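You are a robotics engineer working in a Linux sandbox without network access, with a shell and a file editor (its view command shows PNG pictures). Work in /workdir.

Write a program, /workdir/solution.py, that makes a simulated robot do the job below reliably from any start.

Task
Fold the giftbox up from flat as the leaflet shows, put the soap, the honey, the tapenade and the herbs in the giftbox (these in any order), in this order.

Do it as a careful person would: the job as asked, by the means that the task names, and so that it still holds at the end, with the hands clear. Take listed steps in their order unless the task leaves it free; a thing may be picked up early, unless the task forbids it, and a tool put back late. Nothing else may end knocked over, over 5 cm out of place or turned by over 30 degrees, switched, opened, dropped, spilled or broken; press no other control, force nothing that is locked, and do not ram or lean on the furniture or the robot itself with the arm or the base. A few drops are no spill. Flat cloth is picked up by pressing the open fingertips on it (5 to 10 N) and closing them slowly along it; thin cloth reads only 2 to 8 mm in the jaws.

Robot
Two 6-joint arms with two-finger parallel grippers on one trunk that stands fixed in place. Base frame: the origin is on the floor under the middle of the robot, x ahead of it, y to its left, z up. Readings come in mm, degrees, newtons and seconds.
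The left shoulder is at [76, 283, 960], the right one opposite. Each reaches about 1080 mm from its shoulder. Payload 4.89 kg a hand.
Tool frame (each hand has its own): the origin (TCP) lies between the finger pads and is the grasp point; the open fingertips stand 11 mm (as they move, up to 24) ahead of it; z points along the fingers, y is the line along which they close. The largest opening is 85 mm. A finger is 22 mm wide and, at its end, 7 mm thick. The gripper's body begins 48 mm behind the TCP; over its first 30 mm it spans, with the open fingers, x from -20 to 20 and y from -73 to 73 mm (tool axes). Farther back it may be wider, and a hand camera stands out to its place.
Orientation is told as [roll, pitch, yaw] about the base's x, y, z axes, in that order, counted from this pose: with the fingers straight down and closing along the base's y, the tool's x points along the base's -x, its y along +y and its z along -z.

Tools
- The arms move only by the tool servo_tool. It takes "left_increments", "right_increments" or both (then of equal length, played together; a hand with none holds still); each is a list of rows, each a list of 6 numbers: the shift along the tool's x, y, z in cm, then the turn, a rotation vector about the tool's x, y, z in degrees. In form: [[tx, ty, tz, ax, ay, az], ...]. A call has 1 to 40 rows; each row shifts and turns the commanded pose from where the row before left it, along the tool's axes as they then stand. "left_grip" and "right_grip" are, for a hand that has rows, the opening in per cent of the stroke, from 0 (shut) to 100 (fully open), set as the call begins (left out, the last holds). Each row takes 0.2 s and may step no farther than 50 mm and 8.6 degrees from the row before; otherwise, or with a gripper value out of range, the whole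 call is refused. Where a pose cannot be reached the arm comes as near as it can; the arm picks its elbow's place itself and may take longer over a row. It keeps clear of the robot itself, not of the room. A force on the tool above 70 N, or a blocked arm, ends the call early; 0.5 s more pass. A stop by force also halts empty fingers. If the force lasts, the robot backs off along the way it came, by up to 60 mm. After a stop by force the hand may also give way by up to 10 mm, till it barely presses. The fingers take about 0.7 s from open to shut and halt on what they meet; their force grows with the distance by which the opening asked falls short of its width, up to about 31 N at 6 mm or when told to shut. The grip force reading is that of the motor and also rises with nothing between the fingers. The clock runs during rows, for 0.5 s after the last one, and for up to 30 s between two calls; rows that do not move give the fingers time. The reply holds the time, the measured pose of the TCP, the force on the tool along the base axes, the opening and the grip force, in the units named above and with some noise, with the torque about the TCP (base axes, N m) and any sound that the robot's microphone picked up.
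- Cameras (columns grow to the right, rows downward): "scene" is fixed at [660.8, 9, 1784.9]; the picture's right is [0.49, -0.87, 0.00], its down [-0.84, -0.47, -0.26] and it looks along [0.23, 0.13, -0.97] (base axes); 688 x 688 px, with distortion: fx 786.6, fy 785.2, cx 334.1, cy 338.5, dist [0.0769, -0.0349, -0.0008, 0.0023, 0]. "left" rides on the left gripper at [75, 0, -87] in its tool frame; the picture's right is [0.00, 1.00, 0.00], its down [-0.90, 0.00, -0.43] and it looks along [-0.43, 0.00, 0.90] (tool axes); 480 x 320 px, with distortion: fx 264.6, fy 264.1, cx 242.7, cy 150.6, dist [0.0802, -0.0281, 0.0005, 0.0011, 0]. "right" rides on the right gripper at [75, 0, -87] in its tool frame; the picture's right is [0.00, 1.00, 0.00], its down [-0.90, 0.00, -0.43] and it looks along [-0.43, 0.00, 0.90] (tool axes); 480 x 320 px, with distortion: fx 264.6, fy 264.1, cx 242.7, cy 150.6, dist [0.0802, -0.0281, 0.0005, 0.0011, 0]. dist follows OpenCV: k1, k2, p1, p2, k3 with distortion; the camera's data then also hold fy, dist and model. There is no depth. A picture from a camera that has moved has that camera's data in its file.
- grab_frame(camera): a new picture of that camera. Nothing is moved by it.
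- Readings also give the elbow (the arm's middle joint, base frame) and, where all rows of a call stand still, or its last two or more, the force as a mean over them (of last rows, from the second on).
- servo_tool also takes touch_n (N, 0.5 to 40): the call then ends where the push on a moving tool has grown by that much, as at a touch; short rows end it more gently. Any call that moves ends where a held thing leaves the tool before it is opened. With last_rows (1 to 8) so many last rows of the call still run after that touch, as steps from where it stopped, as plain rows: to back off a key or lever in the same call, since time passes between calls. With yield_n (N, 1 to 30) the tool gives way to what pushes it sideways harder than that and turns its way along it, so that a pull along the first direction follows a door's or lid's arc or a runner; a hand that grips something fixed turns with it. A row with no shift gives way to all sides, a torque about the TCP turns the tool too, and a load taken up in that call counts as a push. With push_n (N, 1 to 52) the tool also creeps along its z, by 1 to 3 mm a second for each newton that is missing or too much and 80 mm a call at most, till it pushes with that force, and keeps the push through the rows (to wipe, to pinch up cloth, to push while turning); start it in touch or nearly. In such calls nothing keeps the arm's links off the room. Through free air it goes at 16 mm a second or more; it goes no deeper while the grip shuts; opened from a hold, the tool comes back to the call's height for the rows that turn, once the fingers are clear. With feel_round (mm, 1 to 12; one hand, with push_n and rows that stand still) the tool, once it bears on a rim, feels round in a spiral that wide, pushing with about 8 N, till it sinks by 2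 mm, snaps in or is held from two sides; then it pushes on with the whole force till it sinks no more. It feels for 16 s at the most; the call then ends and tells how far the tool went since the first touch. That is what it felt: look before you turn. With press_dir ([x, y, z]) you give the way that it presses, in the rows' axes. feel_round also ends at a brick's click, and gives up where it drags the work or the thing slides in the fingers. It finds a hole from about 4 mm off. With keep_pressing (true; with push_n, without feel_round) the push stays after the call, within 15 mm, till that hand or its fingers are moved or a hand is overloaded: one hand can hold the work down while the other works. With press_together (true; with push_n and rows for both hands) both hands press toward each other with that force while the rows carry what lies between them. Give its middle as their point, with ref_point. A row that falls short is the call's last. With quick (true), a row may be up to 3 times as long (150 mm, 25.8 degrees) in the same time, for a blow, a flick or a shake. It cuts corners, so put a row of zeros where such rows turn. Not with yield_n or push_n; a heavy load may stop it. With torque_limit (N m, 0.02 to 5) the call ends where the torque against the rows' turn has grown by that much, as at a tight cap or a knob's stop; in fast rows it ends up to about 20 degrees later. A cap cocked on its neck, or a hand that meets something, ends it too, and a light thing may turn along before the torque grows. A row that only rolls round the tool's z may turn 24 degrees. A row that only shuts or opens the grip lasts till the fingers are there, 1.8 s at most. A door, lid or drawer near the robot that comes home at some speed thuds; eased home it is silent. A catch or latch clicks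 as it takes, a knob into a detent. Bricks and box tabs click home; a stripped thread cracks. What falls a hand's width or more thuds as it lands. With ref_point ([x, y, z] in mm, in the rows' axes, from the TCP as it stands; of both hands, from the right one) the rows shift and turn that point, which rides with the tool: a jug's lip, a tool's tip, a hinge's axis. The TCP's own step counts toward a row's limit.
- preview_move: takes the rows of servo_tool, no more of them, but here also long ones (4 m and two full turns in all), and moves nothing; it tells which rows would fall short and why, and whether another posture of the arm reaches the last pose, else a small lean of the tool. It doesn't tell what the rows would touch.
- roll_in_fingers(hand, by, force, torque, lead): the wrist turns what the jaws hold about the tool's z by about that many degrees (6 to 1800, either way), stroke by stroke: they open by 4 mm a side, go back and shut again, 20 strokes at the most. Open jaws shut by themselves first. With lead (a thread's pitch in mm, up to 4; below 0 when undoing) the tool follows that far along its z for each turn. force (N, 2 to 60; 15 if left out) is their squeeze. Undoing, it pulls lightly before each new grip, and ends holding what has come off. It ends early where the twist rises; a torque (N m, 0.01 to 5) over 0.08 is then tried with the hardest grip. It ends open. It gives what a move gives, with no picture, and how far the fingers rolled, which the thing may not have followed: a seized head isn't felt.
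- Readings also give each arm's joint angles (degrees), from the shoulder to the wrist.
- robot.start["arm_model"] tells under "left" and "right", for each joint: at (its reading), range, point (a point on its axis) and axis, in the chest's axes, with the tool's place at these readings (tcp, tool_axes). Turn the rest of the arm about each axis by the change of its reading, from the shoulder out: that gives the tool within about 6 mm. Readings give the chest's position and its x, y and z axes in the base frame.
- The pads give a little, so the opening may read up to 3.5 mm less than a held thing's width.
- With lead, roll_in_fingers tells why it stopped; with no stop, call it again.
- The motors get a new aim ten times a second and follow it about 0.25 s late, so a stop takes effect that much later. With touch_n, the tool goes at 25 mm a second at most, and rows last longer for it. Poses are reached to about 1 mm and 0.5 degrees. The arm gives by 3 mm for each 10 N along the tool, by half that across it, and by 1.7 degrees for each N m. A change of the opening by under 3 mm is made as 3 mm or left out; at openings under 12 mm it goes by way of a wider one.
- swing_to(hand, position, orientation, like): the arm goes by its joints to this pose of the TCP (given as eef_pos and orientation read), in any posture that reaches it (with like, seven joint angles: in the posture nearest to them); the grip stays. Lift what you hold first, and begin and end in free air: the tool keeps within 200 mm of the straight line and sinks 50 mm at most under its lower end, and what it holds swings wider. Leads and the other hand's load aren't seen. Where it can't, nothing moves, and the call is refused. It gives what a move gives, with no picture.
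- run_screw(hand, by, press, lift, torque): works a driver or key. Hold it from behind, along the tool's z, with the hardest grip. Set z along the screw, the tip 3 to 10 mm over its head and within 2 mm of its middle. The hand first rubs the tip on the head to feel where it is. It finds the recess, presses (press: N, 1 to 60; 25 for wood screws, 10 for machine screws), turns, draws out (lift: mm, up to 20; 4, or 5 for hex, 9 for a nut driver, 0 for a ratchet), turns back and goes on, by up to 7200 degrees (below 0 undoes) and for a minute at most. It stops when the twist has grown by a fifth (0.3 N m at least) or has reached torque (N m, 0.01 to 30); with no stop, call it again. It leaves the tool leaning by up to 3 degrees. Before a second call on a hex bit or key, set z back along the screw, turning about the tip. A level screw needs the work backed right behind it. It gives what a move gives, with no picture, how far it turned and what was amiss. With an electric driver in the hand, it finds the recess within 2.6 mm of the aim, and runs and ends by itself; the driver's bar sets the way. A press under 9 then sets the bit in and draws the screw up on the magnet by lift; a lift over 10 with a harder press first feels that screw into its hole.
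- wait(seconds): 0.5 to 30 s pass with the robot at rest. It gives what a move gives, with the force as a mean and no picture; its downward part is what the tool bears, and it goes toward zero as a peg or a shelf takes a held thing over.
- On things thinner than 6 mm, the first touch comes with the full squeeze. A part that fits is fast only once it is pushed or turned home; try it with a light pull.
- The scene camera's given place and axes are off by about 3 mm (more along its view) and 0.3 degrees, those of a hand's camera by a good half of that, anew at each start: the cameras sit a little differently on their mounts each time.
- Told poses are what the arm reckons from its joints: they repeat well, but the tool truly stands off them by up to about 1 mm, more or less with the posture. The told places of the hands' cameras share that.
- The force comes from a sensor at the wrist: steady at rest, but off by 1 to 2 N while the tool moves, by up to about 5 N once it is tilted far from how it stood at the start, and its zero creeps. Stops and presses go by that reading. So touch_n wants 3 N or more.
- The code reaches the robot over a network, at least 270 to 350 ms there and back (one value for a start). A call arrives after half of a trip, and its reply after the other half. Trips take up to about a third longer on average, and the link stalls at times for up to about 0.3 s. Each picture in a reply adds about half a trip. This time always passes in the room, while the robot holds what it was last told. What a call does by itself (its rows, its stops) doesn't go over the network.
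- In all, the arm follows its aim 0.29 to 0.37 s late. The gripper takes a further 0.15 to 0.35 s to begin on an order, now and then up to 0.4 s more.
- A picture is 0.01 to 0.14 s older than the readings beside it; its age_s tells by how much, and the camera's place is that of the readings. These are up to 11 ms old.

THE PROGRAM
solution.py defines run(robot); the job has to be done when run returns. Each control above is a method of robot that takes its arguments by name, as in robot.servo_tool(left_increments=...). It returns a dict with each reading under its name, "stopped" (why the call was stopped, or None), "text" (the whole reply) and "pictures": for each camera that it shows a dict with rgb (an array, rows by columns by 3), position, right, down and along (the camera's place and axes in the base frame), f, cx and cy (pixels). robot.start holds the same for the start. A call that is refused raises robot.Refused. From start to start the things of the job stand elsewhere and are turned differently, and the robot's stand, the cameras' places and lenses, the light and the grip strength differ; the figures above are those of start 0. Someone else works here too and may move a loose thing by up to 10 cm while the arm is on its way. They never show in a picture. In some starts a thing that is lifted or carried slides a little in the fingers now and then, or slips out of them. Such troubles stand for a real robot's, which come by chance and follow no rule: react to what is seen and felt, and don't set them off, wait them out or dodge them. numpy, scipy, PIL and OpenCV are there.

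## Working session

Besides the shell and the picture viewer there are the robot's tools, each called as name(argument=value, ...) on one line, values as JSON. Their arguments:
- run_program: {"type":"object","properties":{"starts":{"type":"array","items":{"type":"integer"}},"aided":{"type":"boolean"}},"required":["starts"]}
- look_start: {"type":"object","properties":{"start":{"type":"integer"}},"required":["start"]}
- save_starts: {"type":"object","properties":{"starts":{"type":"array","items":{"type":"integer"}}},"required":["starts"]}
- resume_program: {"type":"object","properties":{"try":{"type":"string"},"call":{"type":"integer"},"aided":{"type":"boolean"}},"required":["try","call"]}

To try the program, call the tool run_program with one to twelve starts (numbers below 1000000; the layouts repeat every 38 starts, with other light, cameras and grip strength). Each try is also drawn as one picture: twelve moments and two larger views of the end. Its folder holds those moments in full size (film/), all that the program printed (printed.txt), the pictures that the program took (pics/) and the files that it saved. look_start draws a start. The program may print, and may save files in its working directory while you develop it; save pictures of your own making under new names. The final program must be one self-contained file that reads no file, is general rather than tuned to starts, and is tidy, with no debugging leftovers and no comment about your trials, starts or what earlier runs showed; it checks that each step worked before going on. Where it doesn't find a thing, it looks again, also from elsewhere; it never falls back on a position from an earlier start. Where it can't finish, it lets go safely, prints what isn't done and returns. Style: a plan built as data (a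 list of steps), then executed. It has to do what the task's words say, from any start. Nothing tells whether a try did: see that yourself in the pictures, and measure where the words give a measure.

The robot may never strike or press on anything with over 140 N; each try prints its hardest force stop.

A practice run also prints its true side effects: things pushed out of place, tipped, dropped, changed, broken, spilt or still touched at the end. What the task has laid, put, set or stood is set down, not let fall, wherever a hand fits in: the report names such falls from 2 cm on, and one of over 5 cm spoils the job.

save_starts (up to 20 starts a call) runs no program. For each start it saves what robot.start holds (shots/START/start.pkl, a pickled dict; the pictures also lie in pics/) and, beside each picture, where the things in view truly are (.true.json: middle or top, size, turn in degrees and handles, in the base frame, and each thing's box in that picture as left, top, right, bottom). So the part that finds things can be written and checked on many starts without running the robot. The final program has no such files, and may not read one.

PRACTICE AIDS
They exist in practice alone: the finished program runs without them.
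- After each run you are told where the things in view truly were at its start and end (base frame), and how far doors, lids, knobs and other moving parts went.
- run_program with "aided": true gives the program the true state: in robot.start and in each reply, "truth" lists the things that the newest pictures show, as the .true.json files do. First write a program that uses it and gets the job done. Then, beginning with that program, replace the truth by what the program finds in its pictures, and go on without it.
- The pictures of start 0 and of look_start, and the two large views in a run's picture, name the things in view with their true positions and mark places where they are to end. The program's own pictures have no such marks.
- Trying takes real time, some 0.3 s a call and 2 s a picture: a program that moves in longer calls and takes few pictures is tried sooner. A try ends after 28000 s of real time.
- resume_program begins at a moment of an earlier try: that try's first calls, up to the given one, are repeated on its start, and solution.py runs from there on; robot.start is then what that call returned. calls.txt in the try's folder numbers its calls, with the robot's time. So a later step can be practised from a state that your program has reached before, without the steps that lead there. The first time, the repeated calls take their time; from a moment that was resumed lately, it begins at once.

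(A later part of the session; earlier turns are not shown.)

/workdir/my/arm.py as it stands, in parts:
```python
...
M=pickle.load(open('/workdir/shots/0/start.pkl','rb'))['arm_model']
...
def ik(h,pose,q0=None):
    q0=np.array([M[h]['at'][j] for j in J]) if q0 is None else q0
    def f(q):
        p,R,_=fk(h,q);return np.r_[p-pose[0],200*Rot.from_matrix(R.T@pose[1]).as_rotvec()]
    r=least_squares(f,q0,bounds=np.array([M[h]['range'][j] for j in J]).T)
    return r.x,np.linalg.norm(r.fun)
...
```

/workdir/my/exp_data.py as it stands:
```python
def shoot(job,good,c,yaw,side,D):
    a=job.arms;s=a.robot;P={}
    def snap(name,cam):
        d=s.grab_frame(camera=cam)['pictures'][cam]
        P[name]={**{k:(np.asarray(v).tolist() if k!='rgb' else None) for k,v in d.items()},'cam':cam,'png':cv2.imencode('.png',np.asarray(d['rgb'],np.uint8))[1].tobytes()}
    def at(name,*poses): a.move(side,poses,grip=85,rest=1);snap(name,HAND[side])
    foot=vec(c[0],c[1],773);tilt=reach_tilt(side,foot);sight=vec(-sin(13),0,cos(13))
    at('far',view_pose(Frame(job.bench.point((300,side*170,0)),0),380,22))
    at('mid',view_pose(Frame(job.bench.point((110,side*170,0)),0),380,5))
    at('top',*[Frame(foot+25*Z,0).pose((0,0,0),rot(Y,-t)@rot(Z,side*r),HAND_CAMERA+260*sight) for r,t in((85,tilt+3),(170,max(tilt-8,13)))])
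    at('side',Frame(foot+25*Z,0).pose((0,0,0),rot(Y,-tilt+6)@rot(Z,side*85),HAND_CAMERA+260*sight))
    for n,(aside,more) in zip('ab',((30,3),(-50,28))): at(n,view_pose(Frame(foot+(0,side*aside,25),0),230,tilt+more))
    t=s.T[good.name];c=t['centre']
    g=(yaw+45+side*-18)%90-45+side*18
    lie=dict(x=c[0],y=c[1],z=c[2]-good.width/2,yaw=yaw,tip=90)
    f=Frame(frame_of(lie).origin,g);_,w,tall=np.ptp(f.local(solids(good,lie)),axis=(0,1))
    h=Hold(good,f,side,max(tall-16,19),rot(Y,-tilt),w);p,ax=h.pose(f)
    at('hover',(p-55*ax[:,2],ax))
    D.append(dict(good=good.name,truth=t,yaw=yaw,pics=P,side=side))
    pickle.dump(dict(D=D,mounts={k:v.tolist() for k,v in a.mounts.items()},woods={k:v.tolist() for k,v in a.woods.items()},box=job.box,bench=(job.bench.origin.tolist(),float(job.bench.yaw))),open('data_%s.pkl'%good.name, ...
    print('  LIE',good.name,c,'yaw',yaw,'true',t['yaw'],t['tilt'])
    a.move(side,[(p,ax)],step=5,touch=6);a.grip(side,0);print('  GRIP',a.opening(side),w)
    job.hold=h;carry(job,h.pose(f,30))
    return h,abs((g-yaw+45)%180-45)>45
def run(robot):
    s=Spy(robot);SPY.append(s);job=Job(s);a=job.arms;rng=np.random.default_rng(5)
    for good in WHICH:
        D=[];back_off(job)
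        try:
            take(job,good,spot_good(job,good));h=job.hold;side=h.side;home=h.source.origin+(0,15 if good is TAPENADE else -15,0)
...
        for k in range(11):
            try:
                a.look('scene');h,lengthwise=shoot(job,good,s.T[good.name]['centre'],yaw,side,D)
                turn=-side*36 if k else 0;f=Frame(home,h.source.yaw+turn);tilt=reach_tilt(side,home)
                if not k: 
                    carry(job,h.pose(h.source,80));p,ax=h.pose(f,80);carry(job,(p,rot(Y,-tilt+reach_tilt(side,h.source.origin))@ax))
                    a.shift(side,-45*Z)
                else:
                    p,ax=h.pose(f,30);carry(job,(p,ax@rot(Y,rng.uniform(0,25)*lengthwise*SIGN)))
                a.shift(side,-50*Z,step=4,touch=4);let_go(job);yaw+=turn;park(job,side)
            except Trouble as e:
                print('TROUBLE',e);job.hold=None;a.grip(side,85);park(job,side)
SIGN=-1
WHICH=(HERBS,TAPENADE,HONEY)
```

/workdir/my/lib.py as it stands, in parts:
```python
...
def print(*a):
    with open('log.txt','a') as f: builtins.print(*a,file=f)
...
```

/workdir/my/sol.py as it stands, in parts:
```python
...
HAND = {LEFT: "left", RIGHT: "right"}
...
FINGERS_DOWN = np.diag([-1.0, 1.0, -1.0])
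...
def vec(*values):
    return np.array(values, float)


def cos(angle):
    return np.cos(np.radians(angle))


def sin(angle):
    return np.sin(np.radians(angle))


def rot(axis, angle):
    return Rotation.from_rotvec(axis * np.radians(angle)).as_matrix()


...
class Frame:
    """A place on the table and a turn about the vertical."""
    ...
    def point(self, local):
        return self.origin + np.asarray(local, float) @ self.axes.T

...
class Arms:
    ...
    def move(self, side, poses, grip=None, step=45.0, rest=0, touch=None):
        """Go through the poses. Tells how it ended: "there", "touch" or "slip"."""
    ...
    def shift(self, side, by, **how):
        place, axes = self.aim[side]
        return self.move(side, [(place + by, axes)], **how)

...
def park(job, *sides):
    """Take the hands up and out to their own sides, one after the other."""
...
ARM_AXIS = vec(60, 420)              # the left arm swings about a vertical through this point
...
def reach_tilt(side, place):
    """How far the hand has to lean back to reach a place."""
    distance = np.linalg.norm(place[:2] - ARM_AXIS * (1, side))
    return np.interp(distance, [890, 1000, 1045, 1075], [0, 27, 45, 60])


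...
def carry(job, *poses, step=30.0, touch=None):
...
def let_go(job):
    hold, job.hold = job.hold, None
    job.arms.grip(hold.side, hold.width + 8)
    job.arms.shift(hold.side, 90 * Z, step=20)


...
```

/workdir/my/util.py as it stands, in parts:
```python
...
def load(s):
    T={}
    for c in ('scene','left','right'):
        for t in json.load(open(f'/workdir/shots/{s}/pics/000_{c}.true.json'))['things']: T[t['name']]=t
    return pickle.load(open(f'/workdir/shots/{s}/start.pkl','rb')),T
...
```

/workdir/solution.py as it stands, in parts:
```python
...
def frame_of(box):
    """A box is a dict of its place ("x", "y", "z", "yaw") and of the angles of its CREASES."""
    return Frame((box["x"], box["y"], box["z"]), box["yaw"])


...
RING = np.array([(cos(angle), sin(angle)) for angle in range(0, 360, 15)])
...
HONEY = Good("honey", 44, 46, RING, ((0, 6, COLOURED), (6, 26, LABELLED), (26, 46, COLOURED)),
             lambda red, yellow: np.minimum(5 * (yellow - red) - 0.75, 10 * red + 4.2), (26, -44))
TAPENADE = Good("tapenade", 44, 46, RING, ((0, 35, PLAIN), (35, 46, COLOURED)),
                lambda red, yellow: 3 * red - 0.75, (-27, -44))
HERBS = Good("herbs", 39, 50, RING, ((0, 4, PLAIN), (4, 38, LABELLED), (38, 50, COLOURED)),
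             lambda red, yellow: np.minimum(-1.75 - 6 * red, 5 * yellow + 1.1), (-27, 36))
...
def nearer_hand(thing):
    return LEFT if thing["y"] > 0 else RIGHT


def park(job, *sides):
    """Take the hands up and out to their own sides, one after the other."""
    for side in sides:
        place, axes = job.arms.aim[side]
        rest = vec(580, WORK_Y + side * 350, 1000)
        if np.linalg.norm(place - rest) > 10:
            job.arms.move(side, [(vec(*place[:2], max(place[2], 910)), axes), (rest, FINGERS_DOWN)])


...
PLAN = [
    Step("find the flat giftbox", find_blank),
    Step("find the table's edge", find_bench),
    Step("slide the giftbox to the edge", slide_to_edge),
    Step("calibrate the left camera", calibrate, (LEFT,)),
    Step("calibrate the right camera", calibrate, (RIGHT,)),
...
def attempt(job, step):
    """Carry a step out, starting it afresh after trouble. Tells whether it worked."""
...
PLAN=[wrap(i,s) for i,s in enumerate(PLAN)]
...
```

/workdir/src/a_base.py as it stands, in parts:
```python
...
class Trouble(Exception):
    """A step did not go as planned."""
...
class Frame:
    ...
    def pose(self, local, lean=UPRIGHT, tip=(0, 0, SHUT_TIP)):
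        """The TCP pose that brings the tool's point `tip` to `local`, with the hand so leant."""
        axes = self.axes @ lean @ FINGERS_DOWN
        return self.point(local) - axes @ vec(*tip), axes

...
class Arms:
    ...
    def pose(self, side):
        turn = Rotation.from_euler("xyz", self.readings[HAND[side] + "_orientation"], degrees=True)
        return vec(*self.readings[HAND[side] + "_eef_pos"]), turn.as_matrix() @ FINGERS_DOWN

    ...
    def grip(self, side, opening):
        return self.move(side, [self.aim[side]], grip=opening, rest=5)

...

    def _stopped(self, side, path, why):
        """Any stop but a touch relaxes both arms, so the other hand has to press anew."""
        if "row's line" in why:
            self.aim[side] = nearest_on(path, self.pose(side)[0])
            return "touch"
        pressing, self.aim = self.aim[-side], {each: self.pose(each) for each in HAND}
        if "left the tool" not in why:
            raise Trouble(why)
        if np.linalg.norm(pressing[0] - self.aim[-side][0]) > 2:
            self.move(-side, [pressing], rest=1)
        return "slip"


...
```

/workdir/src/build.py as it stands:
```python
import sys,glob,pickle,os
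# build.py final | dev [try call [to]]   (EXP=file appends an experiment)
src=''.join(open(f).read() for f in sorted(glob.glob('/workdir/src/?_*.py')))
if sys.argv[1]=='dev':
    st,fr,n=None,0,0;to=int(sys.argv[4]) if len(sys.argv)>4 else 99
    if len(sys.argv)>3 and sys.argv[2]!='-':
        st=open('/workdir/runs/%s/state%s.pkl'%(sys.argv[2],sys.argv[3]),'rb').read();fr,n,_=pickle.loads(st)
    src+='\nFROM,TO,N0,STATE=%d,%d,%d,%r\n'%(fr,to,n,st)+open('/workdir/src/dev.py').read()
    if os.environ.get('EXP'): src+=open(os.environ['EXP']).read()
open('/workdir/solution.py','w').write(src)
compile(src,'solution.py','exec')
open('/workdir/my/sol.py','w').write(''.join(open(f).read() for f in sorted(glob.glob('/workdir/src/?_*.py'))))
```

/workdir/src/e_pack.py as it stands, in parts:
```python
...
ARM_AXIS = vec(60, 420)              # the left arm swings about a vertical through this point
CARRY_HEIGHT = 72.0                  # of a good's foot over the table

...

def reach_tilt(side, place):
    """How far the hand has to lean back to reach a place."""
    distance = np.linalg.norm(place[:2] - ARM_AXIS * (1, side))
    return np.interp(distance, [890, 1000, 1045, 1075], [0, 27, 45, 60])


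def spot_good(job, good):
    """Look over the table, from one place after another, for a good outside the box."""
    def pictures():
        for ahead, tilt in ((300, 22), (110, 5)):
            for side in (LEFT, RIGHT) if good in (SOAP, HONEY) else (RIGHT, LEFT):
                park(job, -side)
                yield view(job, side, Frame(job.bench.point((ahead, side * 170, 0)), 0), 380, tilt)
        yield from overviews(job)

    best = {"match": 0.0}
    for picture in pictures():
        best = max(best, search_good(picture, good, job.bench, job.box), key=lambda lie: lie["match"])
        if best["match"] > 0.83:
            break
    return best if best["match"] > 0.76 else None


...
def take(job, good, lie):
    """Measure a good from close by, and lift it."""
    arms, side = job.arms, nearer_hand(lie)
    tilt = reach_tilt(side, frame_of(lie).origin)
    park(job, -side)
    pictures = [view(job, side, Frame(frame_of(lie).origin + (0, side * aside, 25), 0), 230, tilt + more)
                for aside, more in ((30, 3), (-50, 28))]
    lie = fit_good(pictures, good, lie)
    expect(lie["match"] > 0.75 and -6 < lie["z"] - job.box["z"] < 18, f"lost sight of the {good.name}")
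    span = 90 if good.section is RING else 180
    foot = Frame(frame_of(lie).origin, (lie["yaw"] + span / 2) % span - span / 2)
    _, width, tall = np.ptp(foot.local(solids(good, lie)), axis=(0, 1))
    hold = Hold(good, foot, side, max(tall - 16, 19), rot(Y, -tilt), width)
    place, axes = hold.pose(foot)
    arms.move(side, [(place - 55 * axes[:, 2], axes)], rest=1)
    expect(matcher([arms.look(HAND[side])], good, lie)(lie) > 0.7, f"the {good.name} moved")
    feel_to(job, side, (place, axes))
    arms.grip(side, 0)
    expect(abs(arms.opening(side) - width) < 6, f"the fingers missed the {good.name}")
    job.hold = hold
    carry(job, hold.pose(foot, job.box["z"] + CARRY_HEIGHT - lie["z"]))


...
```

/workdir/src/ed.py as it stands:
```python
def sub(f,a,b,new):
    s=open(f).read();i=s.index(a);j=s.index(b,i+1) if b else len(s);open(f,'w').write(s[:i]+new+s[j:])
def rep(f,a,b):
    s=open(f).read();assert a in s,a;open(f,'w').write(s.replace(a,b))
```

resume_program(try="049_start1336", call=224, aided=true)

```text
start 1336: the program ran to its end; ended at 575 s after 30 calls; force stops 0; side effects: gift tapenade is still touched; gift herbs was dropped, not set down; herbs was let fall 9 cm into its place; picture: runs/057_start1336/film.png
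truly, at the start (base frame, mm): giftbox middle [817.0, 30.0, 766.0], turned -80.0 degrees; soap middle [999.0, 174.0, 786.0], turned -73.0 degrees; giftbox inside top [821.0, 31.0, 767.0], turned -80.0 degrees; honey middle [995.0, 284.0, 796.0], turned -88.0 degrees; tapenade middle [986.0, -192.0, 796.0], turned -91.0 degrees; herbs middle [988.0, -82.0, 798.0], turned -91.0 degrees; giftbox left front ear middle [717.0, 129.0, 766.0], turned to 0.0 degrees (shut 90.0, open 0.0); giftbox left inner wall middle [789.0, 189.0, 766.0], turned to 0.0 degrees (shut 90.0, open 0.0); giftbox left wall top middle [793.0, 166.0, 766.0], turned to 0.0 degrees (shut 90.0, open 0.0); giftbox right front ear middle [757.0, -97.0, 766.0], turned to 0.0 degrees (shut 90.0, open 0.0); giftbox left outer wall middle [798.0, 142.0, 766.0], turned to 0.0 degrees (shut 90.0, open 0.0); giftbox front wall middle [735.0, 16.0, 766.0], turned to 0.0 degrees (shut 90.0, open 0.0); giftbox right inner wall middle [845.0, -128.0, 766.0], turned to 0.0 degrees (shut 90.0, open 0.0); giftbox right wall top middle [841.0, -105.0, 766.0], turned to 0.0 degrees (shut 90.0, open 0.0); giftbox right outer wall middle [837.0, -81.0, 766.0], turned to 0.0 degrees (shut 90.0, open 0.0); giftbox left back ear middle [878.0, 158.0, 766.0], turned to 0.0 degrees (shut 90.0, open 0.0)
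truly, at the end (base frame, mm): giftbox middle [741.0, 50.0, 766.0], turned 89.0 degrees; soap middle [999.0, 174.0, 786.0], turned -73.0 degrees; giftbox inside top [737.0, 50.0, 767.0], turned 89.0 degrees; honey middle [995.0, 284.0, 796.0], turned -88.0 degrees; tapenade middle [758.0, -190.0, 865.0], turned -91.0 degrees; herbs middle [813.0, -175.0, 785.0], turned -89.0 degrees; giftbox left wall top middle [739.0, -39.0, 810.0], turned to 88.7 degrees (shut 90.0, open 0.0); giftbox left front ear middle [774.0, -40.0, 787.0], turned to 89.5 degrees (shut 90.0, open 0.0); giftbox left outer wall middle [739.0, -41.0, 788.0], turned to 89.4 degrees (shut 90.0, open 0.0); giftbox left inner wall middle [739.0, -36.0, 789.0], turned to 90.3 degrees (shut 90.0, open 0.0); giftbox left back ear middle [704.0, -38.0, 787.0], turned to 89.5 degrees (shut 90.0, open 0.0); gift tray middle [987.0, -132.0, 771.0], turned -91.0 degrees; giftbox front wall middle [802.0, 49.0, 788.0], turned to 89.3 degrees (shut 90.0, open 0.0); giftbox back wall middle [680.0, 51.0, 788.0], turned to 90.1 degrees (shut 90.0, open 0.0); giftbox right wall top middle [742.0, 138.0, 810.0], turned to 88.7 degrees (shut 90.0, open 0.0); giftbox right inner wall middle [742.0, 136.0, 789.0], turned to 90.3 degrees (shut 90.0, open 0.0)
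truly, parts that move: giftbox left front ear turns from 90 (shut) to 0 (open) degrees: 0 at the start, -12.7 to 158.2 on the way, 89.5 at the end; giftbox left inner wall turns from 90 (shut) to 0 (open) degrees: 0 at the start, 0 to 106.2 on the way, 90.3 at the end; giftbox left wall top turns from 90 (shut) to 0 (open) degrees: 0 at the start, 0 to 103.4 on the way, 88.7 at the end; giftbox right front ear turns from 90 (shut) to 0 (open) degrees: 0 at the start, -12.7 to 156.5 on the way, 89.5 at the end; giftbox left outer wall turns from 90 (shut) to 0 (open) degrees: 0 at the start, 0 to 90.6 on the way, 89.4 at the end; giftbox front wall turns from 90 (shut) to 0 (open) degrees: 0 at the start, 0 to 143.9 on the way, 89.3 at the end; giftbox right inner wall turns from 90 (shut) to 0 (open) degrees: 0 at the start, 0 to 107 on the way, 90.3 at the end; giftbox right wall top turns from 90 (shut) to 0 (open) degrees: 0 at the start, 0 to 103.7 on the way, 88.7 at the end
```

```bash
cd /workdir && grep -E 'LIE|GRIP|TROUBLE' runs/057*/log.txt | paste - - | cut -c1-150; ls -la runs/057*/data*
```

```text
TROUBLE the right hand fell short of its aim	TROUBLE the right hand fell short of its aim
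TROUBLE the right hand fell short of its aim	ls: cannot access 'runs/057*/data*': No such file or directory
```

```bash
cd /workdir/src && python3 - <<'E'
from ed import *
rep('../my/exp_data.py',"spot=vec(770,50+side*240,p[2])","spot=vec(770,50+side*230,p[2]+40)")
rep('../my/exp_data.py',"carry(job,(spot,ax),(spot,rot(Y,88)@ax))","carry(job,(spot,ax),(spot,rot(Y,27)@ax),(spot,rot(Z,side*90)@rot(Y,27)@ax),(spot,rot(Z,side*90)@rot(Y,86)@ax))")
rep('../my/exp_data.py',"a.shift(side,-90*Z,step=5,touch=4);let_go(job);yaw=0;park(job,side)","a.shift(side,-130*Z,step=5,touch=4);let_go(job);yaw=side*90;a.move(side,[(spot+60*Z,rot(Z,side*90)@FINGERS_DOWN)]);park(job,side)")
rep('../my/exp_data.py',"except Trouble as e: print('TROUBLE',e);continue","except Trouble as e: print('TROUBLE',e);return")
E
EXP=../my/exp_data.py python3 build.py dev 049_start1336 224
```

```text
(no output)
```

resume_program(try="049_start1336", call=224, aided=true)

```text
start 1336: the program crashed; ended at 689 s after 83 calls; force stops 0; side effects: gift herbs was dropped, not set down; herbs was let fall 8 cm into its place; picture: runs/058_start1336/film.png
truly, at the start (base frame, mm): giftbox middle [817.0, 30.0, 766.0], turned -80.0 degrees; soap middle [999.0, 174.0, 786.0], turned -73.0 degrees; giftbox inside top [821.0, 31.0, 767.0], turned -80.0 degrees; honey middle [995.0, 284.0, 796.0], turned -88.0 degrees; tapenade middle [986.0, -192.0, 796.0], turned -91.0 degrees; herbs middle [988.0, -82.0, 798.0], turned -91.0 degrees; giftbox left front ear middle [717.0, 129.0, 766.0], turned to 0.0 degrees (shut 90.0, open 0.0); giftbox left inner wall middle [789.0, 189.0, 766.0], turned to 0.0 degrees (shut 90.0, open 0.0); giftbox left wall top middle [793.0, 166.0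, 766.0], turned to 0.0 degrees (shut 90.0, open 0.0); giftbox right front ear middle [757.0, -97.0, 766.0], turned to 0.0 degrees (shut 90.0, open 0.0); giftbox left outer wall middle [798.0, 142.0, 766.0], turned to 0.0 degrees (shut 90.0, open 0.0); giftbox front wall middle [735.0, 16.0, 766.0], turned to 0.0 degrees (shut 90.0, open 0.0); giftbox right inner wall middle [845.0, -128.0, 766.0], turned to 0.0 degrees (shut 90.0, open 0.0); giftbox right wall top middle [841.0, -105.0, 766.0], turned to 0.0 degrees (shut 90.0, open 0.0); giftbox right outer wall middle [837.0, -81.0, 766.0], turned to 0.0 degrees (shut 90.0, open 0.0); giftbox left back ear middle [878.0, 158.0, 766.0], turned to 0.0 degrees (shut 90.0, open 0.0)
truly, at the end (base frame, mm): giftbox middle [741.0, 50.0, 766.0], turned 89.0 degrees; soap middle [999.0, 174.0, 786.0], turned -73.0 degrees; giftbox inside top [737.0, 50.0, 767.0], turned 89.0 degrees; honey middle [995.0, 284.0, 796.0], turned -88.0 degrees; tapenade middle [986.0, -192.0, 796.0], turned -91.0 degrees; herbs middle [996.0, -93.0, 793.0], turned -136.0 degrees; gift tray middle [987.0, -132.0, 771.0], turned -91.0 degrees; giftbox front wall middle [802.0, 49.0, 788.0], turned to 89.3 degrees (shut 90.0, open 0.0); giftbox left wall top middle [739.0, -39.0, 810.0], turned to 88.7 degrees (shut 90.0, open 0.0); giftbox leaflet middle [1197.0, 22.0, 898.0], turned -82.0 degrees; giftbox left outer wall middle [739.0, -41.0, 788.0], turned to 89.4 degrees (shut 90.0, open 0.0); giftbox left inner wall middle [739.0, -36.0, 789.0], turned to 90.3 degrees (shut 90.0, open 0.0); giftbox right wall top middle [742.0, 138.0, 810.0], turned to 88.7 degrees (shut 90.0, open 0.0); gift tray middle [997.0, 224.0, 771.0], turned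 -88.0 degrees; giftbox right inner wall middle [742.0, 136.0, 789.0], turned to 90.3 degrees (shut 90.0, open 0.0); giftbox right outer wall middle [742.0, 141.0, 788.0], turned to 89.4 degrees (shut 90.0, open 0.0)
truly, parts that move: giftbox left front ear turns from 90 (shut) to 0 (open) degrees: 0 at the start, 0 to 89.5 on the way, 89.5 at the end; giftbox left inner wall turns from 90 (shut) to 0 (open) degrees: 0 at the start, 0 to 90.3 on the way, 90.3 at the end; giftbox left wall top turns from 90 (shut) to 0 (open) degrees: 0 at the start, 0 to 88.7 on the way, 88.7 at the end; giftbox right front ear turns from 90 (shut) to 0 (open) degrees: 0 at the start, 0 to 89.5 on the way, 89.5 at the end; giftbox left outer wall turns from 90 (shut) to 0 (open) degrees: 0 at the start, 0 to 89.4 on the way, 89.4 at the end; giftbox front wall turns from 90 (shut) to 0 (open) degrees: 0 at the start, 0 to 89.3 on the way, 89.3 at the end; giftbox right inner wall turns from 90 (shut) to 0 (open) degrees: 0 at the start, 0 to 90.3 on the way, 90.3 at the end; giftbox right wall top turns from 90 (shut) to 0 (open) degrees: 0 at the start, 0 to 88.7 on the way, 88.7 at the end
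Traceback (most recent call last):
  File "solution.py", line 1404, in run
    a.look('scene');h,lengthwise=shoot(job,good,s.T[good.name]['centre'],yaw,side,D)
                                 ~~~~~^^^^^^^^^^^^^^^^^^^^^^^^^^^^^^^^^^^^^^^^^^^^^^
  File "solution.py", line 1389, in shoot
    a.move(side,[(p,ax)],step=5,touch=6);a.grip(side,0);print('  GRIP',a.opening(side),w)
    ~~~~~~^^^^^^^^^^^^^^^^^^^^^^^^^^^^^^
  File "solution.py", line 121, in move
    end = self._play(side, path[first:first + 41], grip, touch)
  File "solution.py", line 146, in _play
    return self._stopped(side, path, reply["stopped"]) if reply["stopped"] else self._arrived(side, *path[-1])
                                                                                ~~~~~~~~~~~~~^^^^^^^^^^^^^^^^^
  File "solution.py", line 153, in _arrived
    raise Trouble(f"the {HAND[side]} hand fell short of its aim")
<run_path>.Trouble: the right hand fell short of its aim

During handling of the above exception, another exception occurred:

Traceback (most recent call last):
  File "solution.py", line 1413, in run
    print('TROUBLE',e);job.hold=None;a.grip(side,85);park(job,side)
                                                     ~~~~^^^^^^^^^^
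  File "solution.py", line 642, in park
    job.arms.move(side, [(vec(*place[:2], max(place[2], 910)), axes), (rest, FINGERS_DOWN)])
    ~~~~~~~~~~~~~^^^^^^^^^^^^^^^^^^^^^^^^^^^^^^^^^^^^^^^^^^^^^^^^^^^^^^^^^^^^^^^^^^^^^^^^^^^
  File "solution.py", line 121, in move
    end = self._play(side, path[first:first + 41], grip, touch)
  File "solution.py", line 146, in _play
    return self._stopped(side, path, reply["stopped"]) if reply["stopped"] else self._arrived(side, *path[-1])
                                                                                ~~~~~~~~~~~~~^^^^^^^^^^^^^^^^^
  File "solution.py", line 153, in _arrived
    raise Trouble(f"the {HAND[side]} hand fell short of its aim")
<run_path>.Trouble: the right hand fell short of its aim
```

```bash
cd /workdir && grep -E 'LIE|GRIP|TROUBLE' runs/058*/log.txt | paste - - | cut -c1-150; ls -la runs/058*/data*
```

```text
  LIE herbs [772.0, -160.0, 785.0] yaw -90 true 180.0 90	  GRIP 50.0 50.0
TROUBLE the right hand fell short of its aim	  LIE herbs [986.0, -77.0, 793.0] yaw -90 true -176.0 90
  GRIP 50.4 50.00000000000001	TROUBLE the right hand fell short of its aim
  LIE herbs [996.0, -93.0, 793.0] yaw -54 true -136.0 90	TROUBLE the right hand fell short of its aim
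-rw-r--r-- 1 agent agent 5140469 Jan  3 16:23 runs/058_start1336/data_herbs.pkl
```

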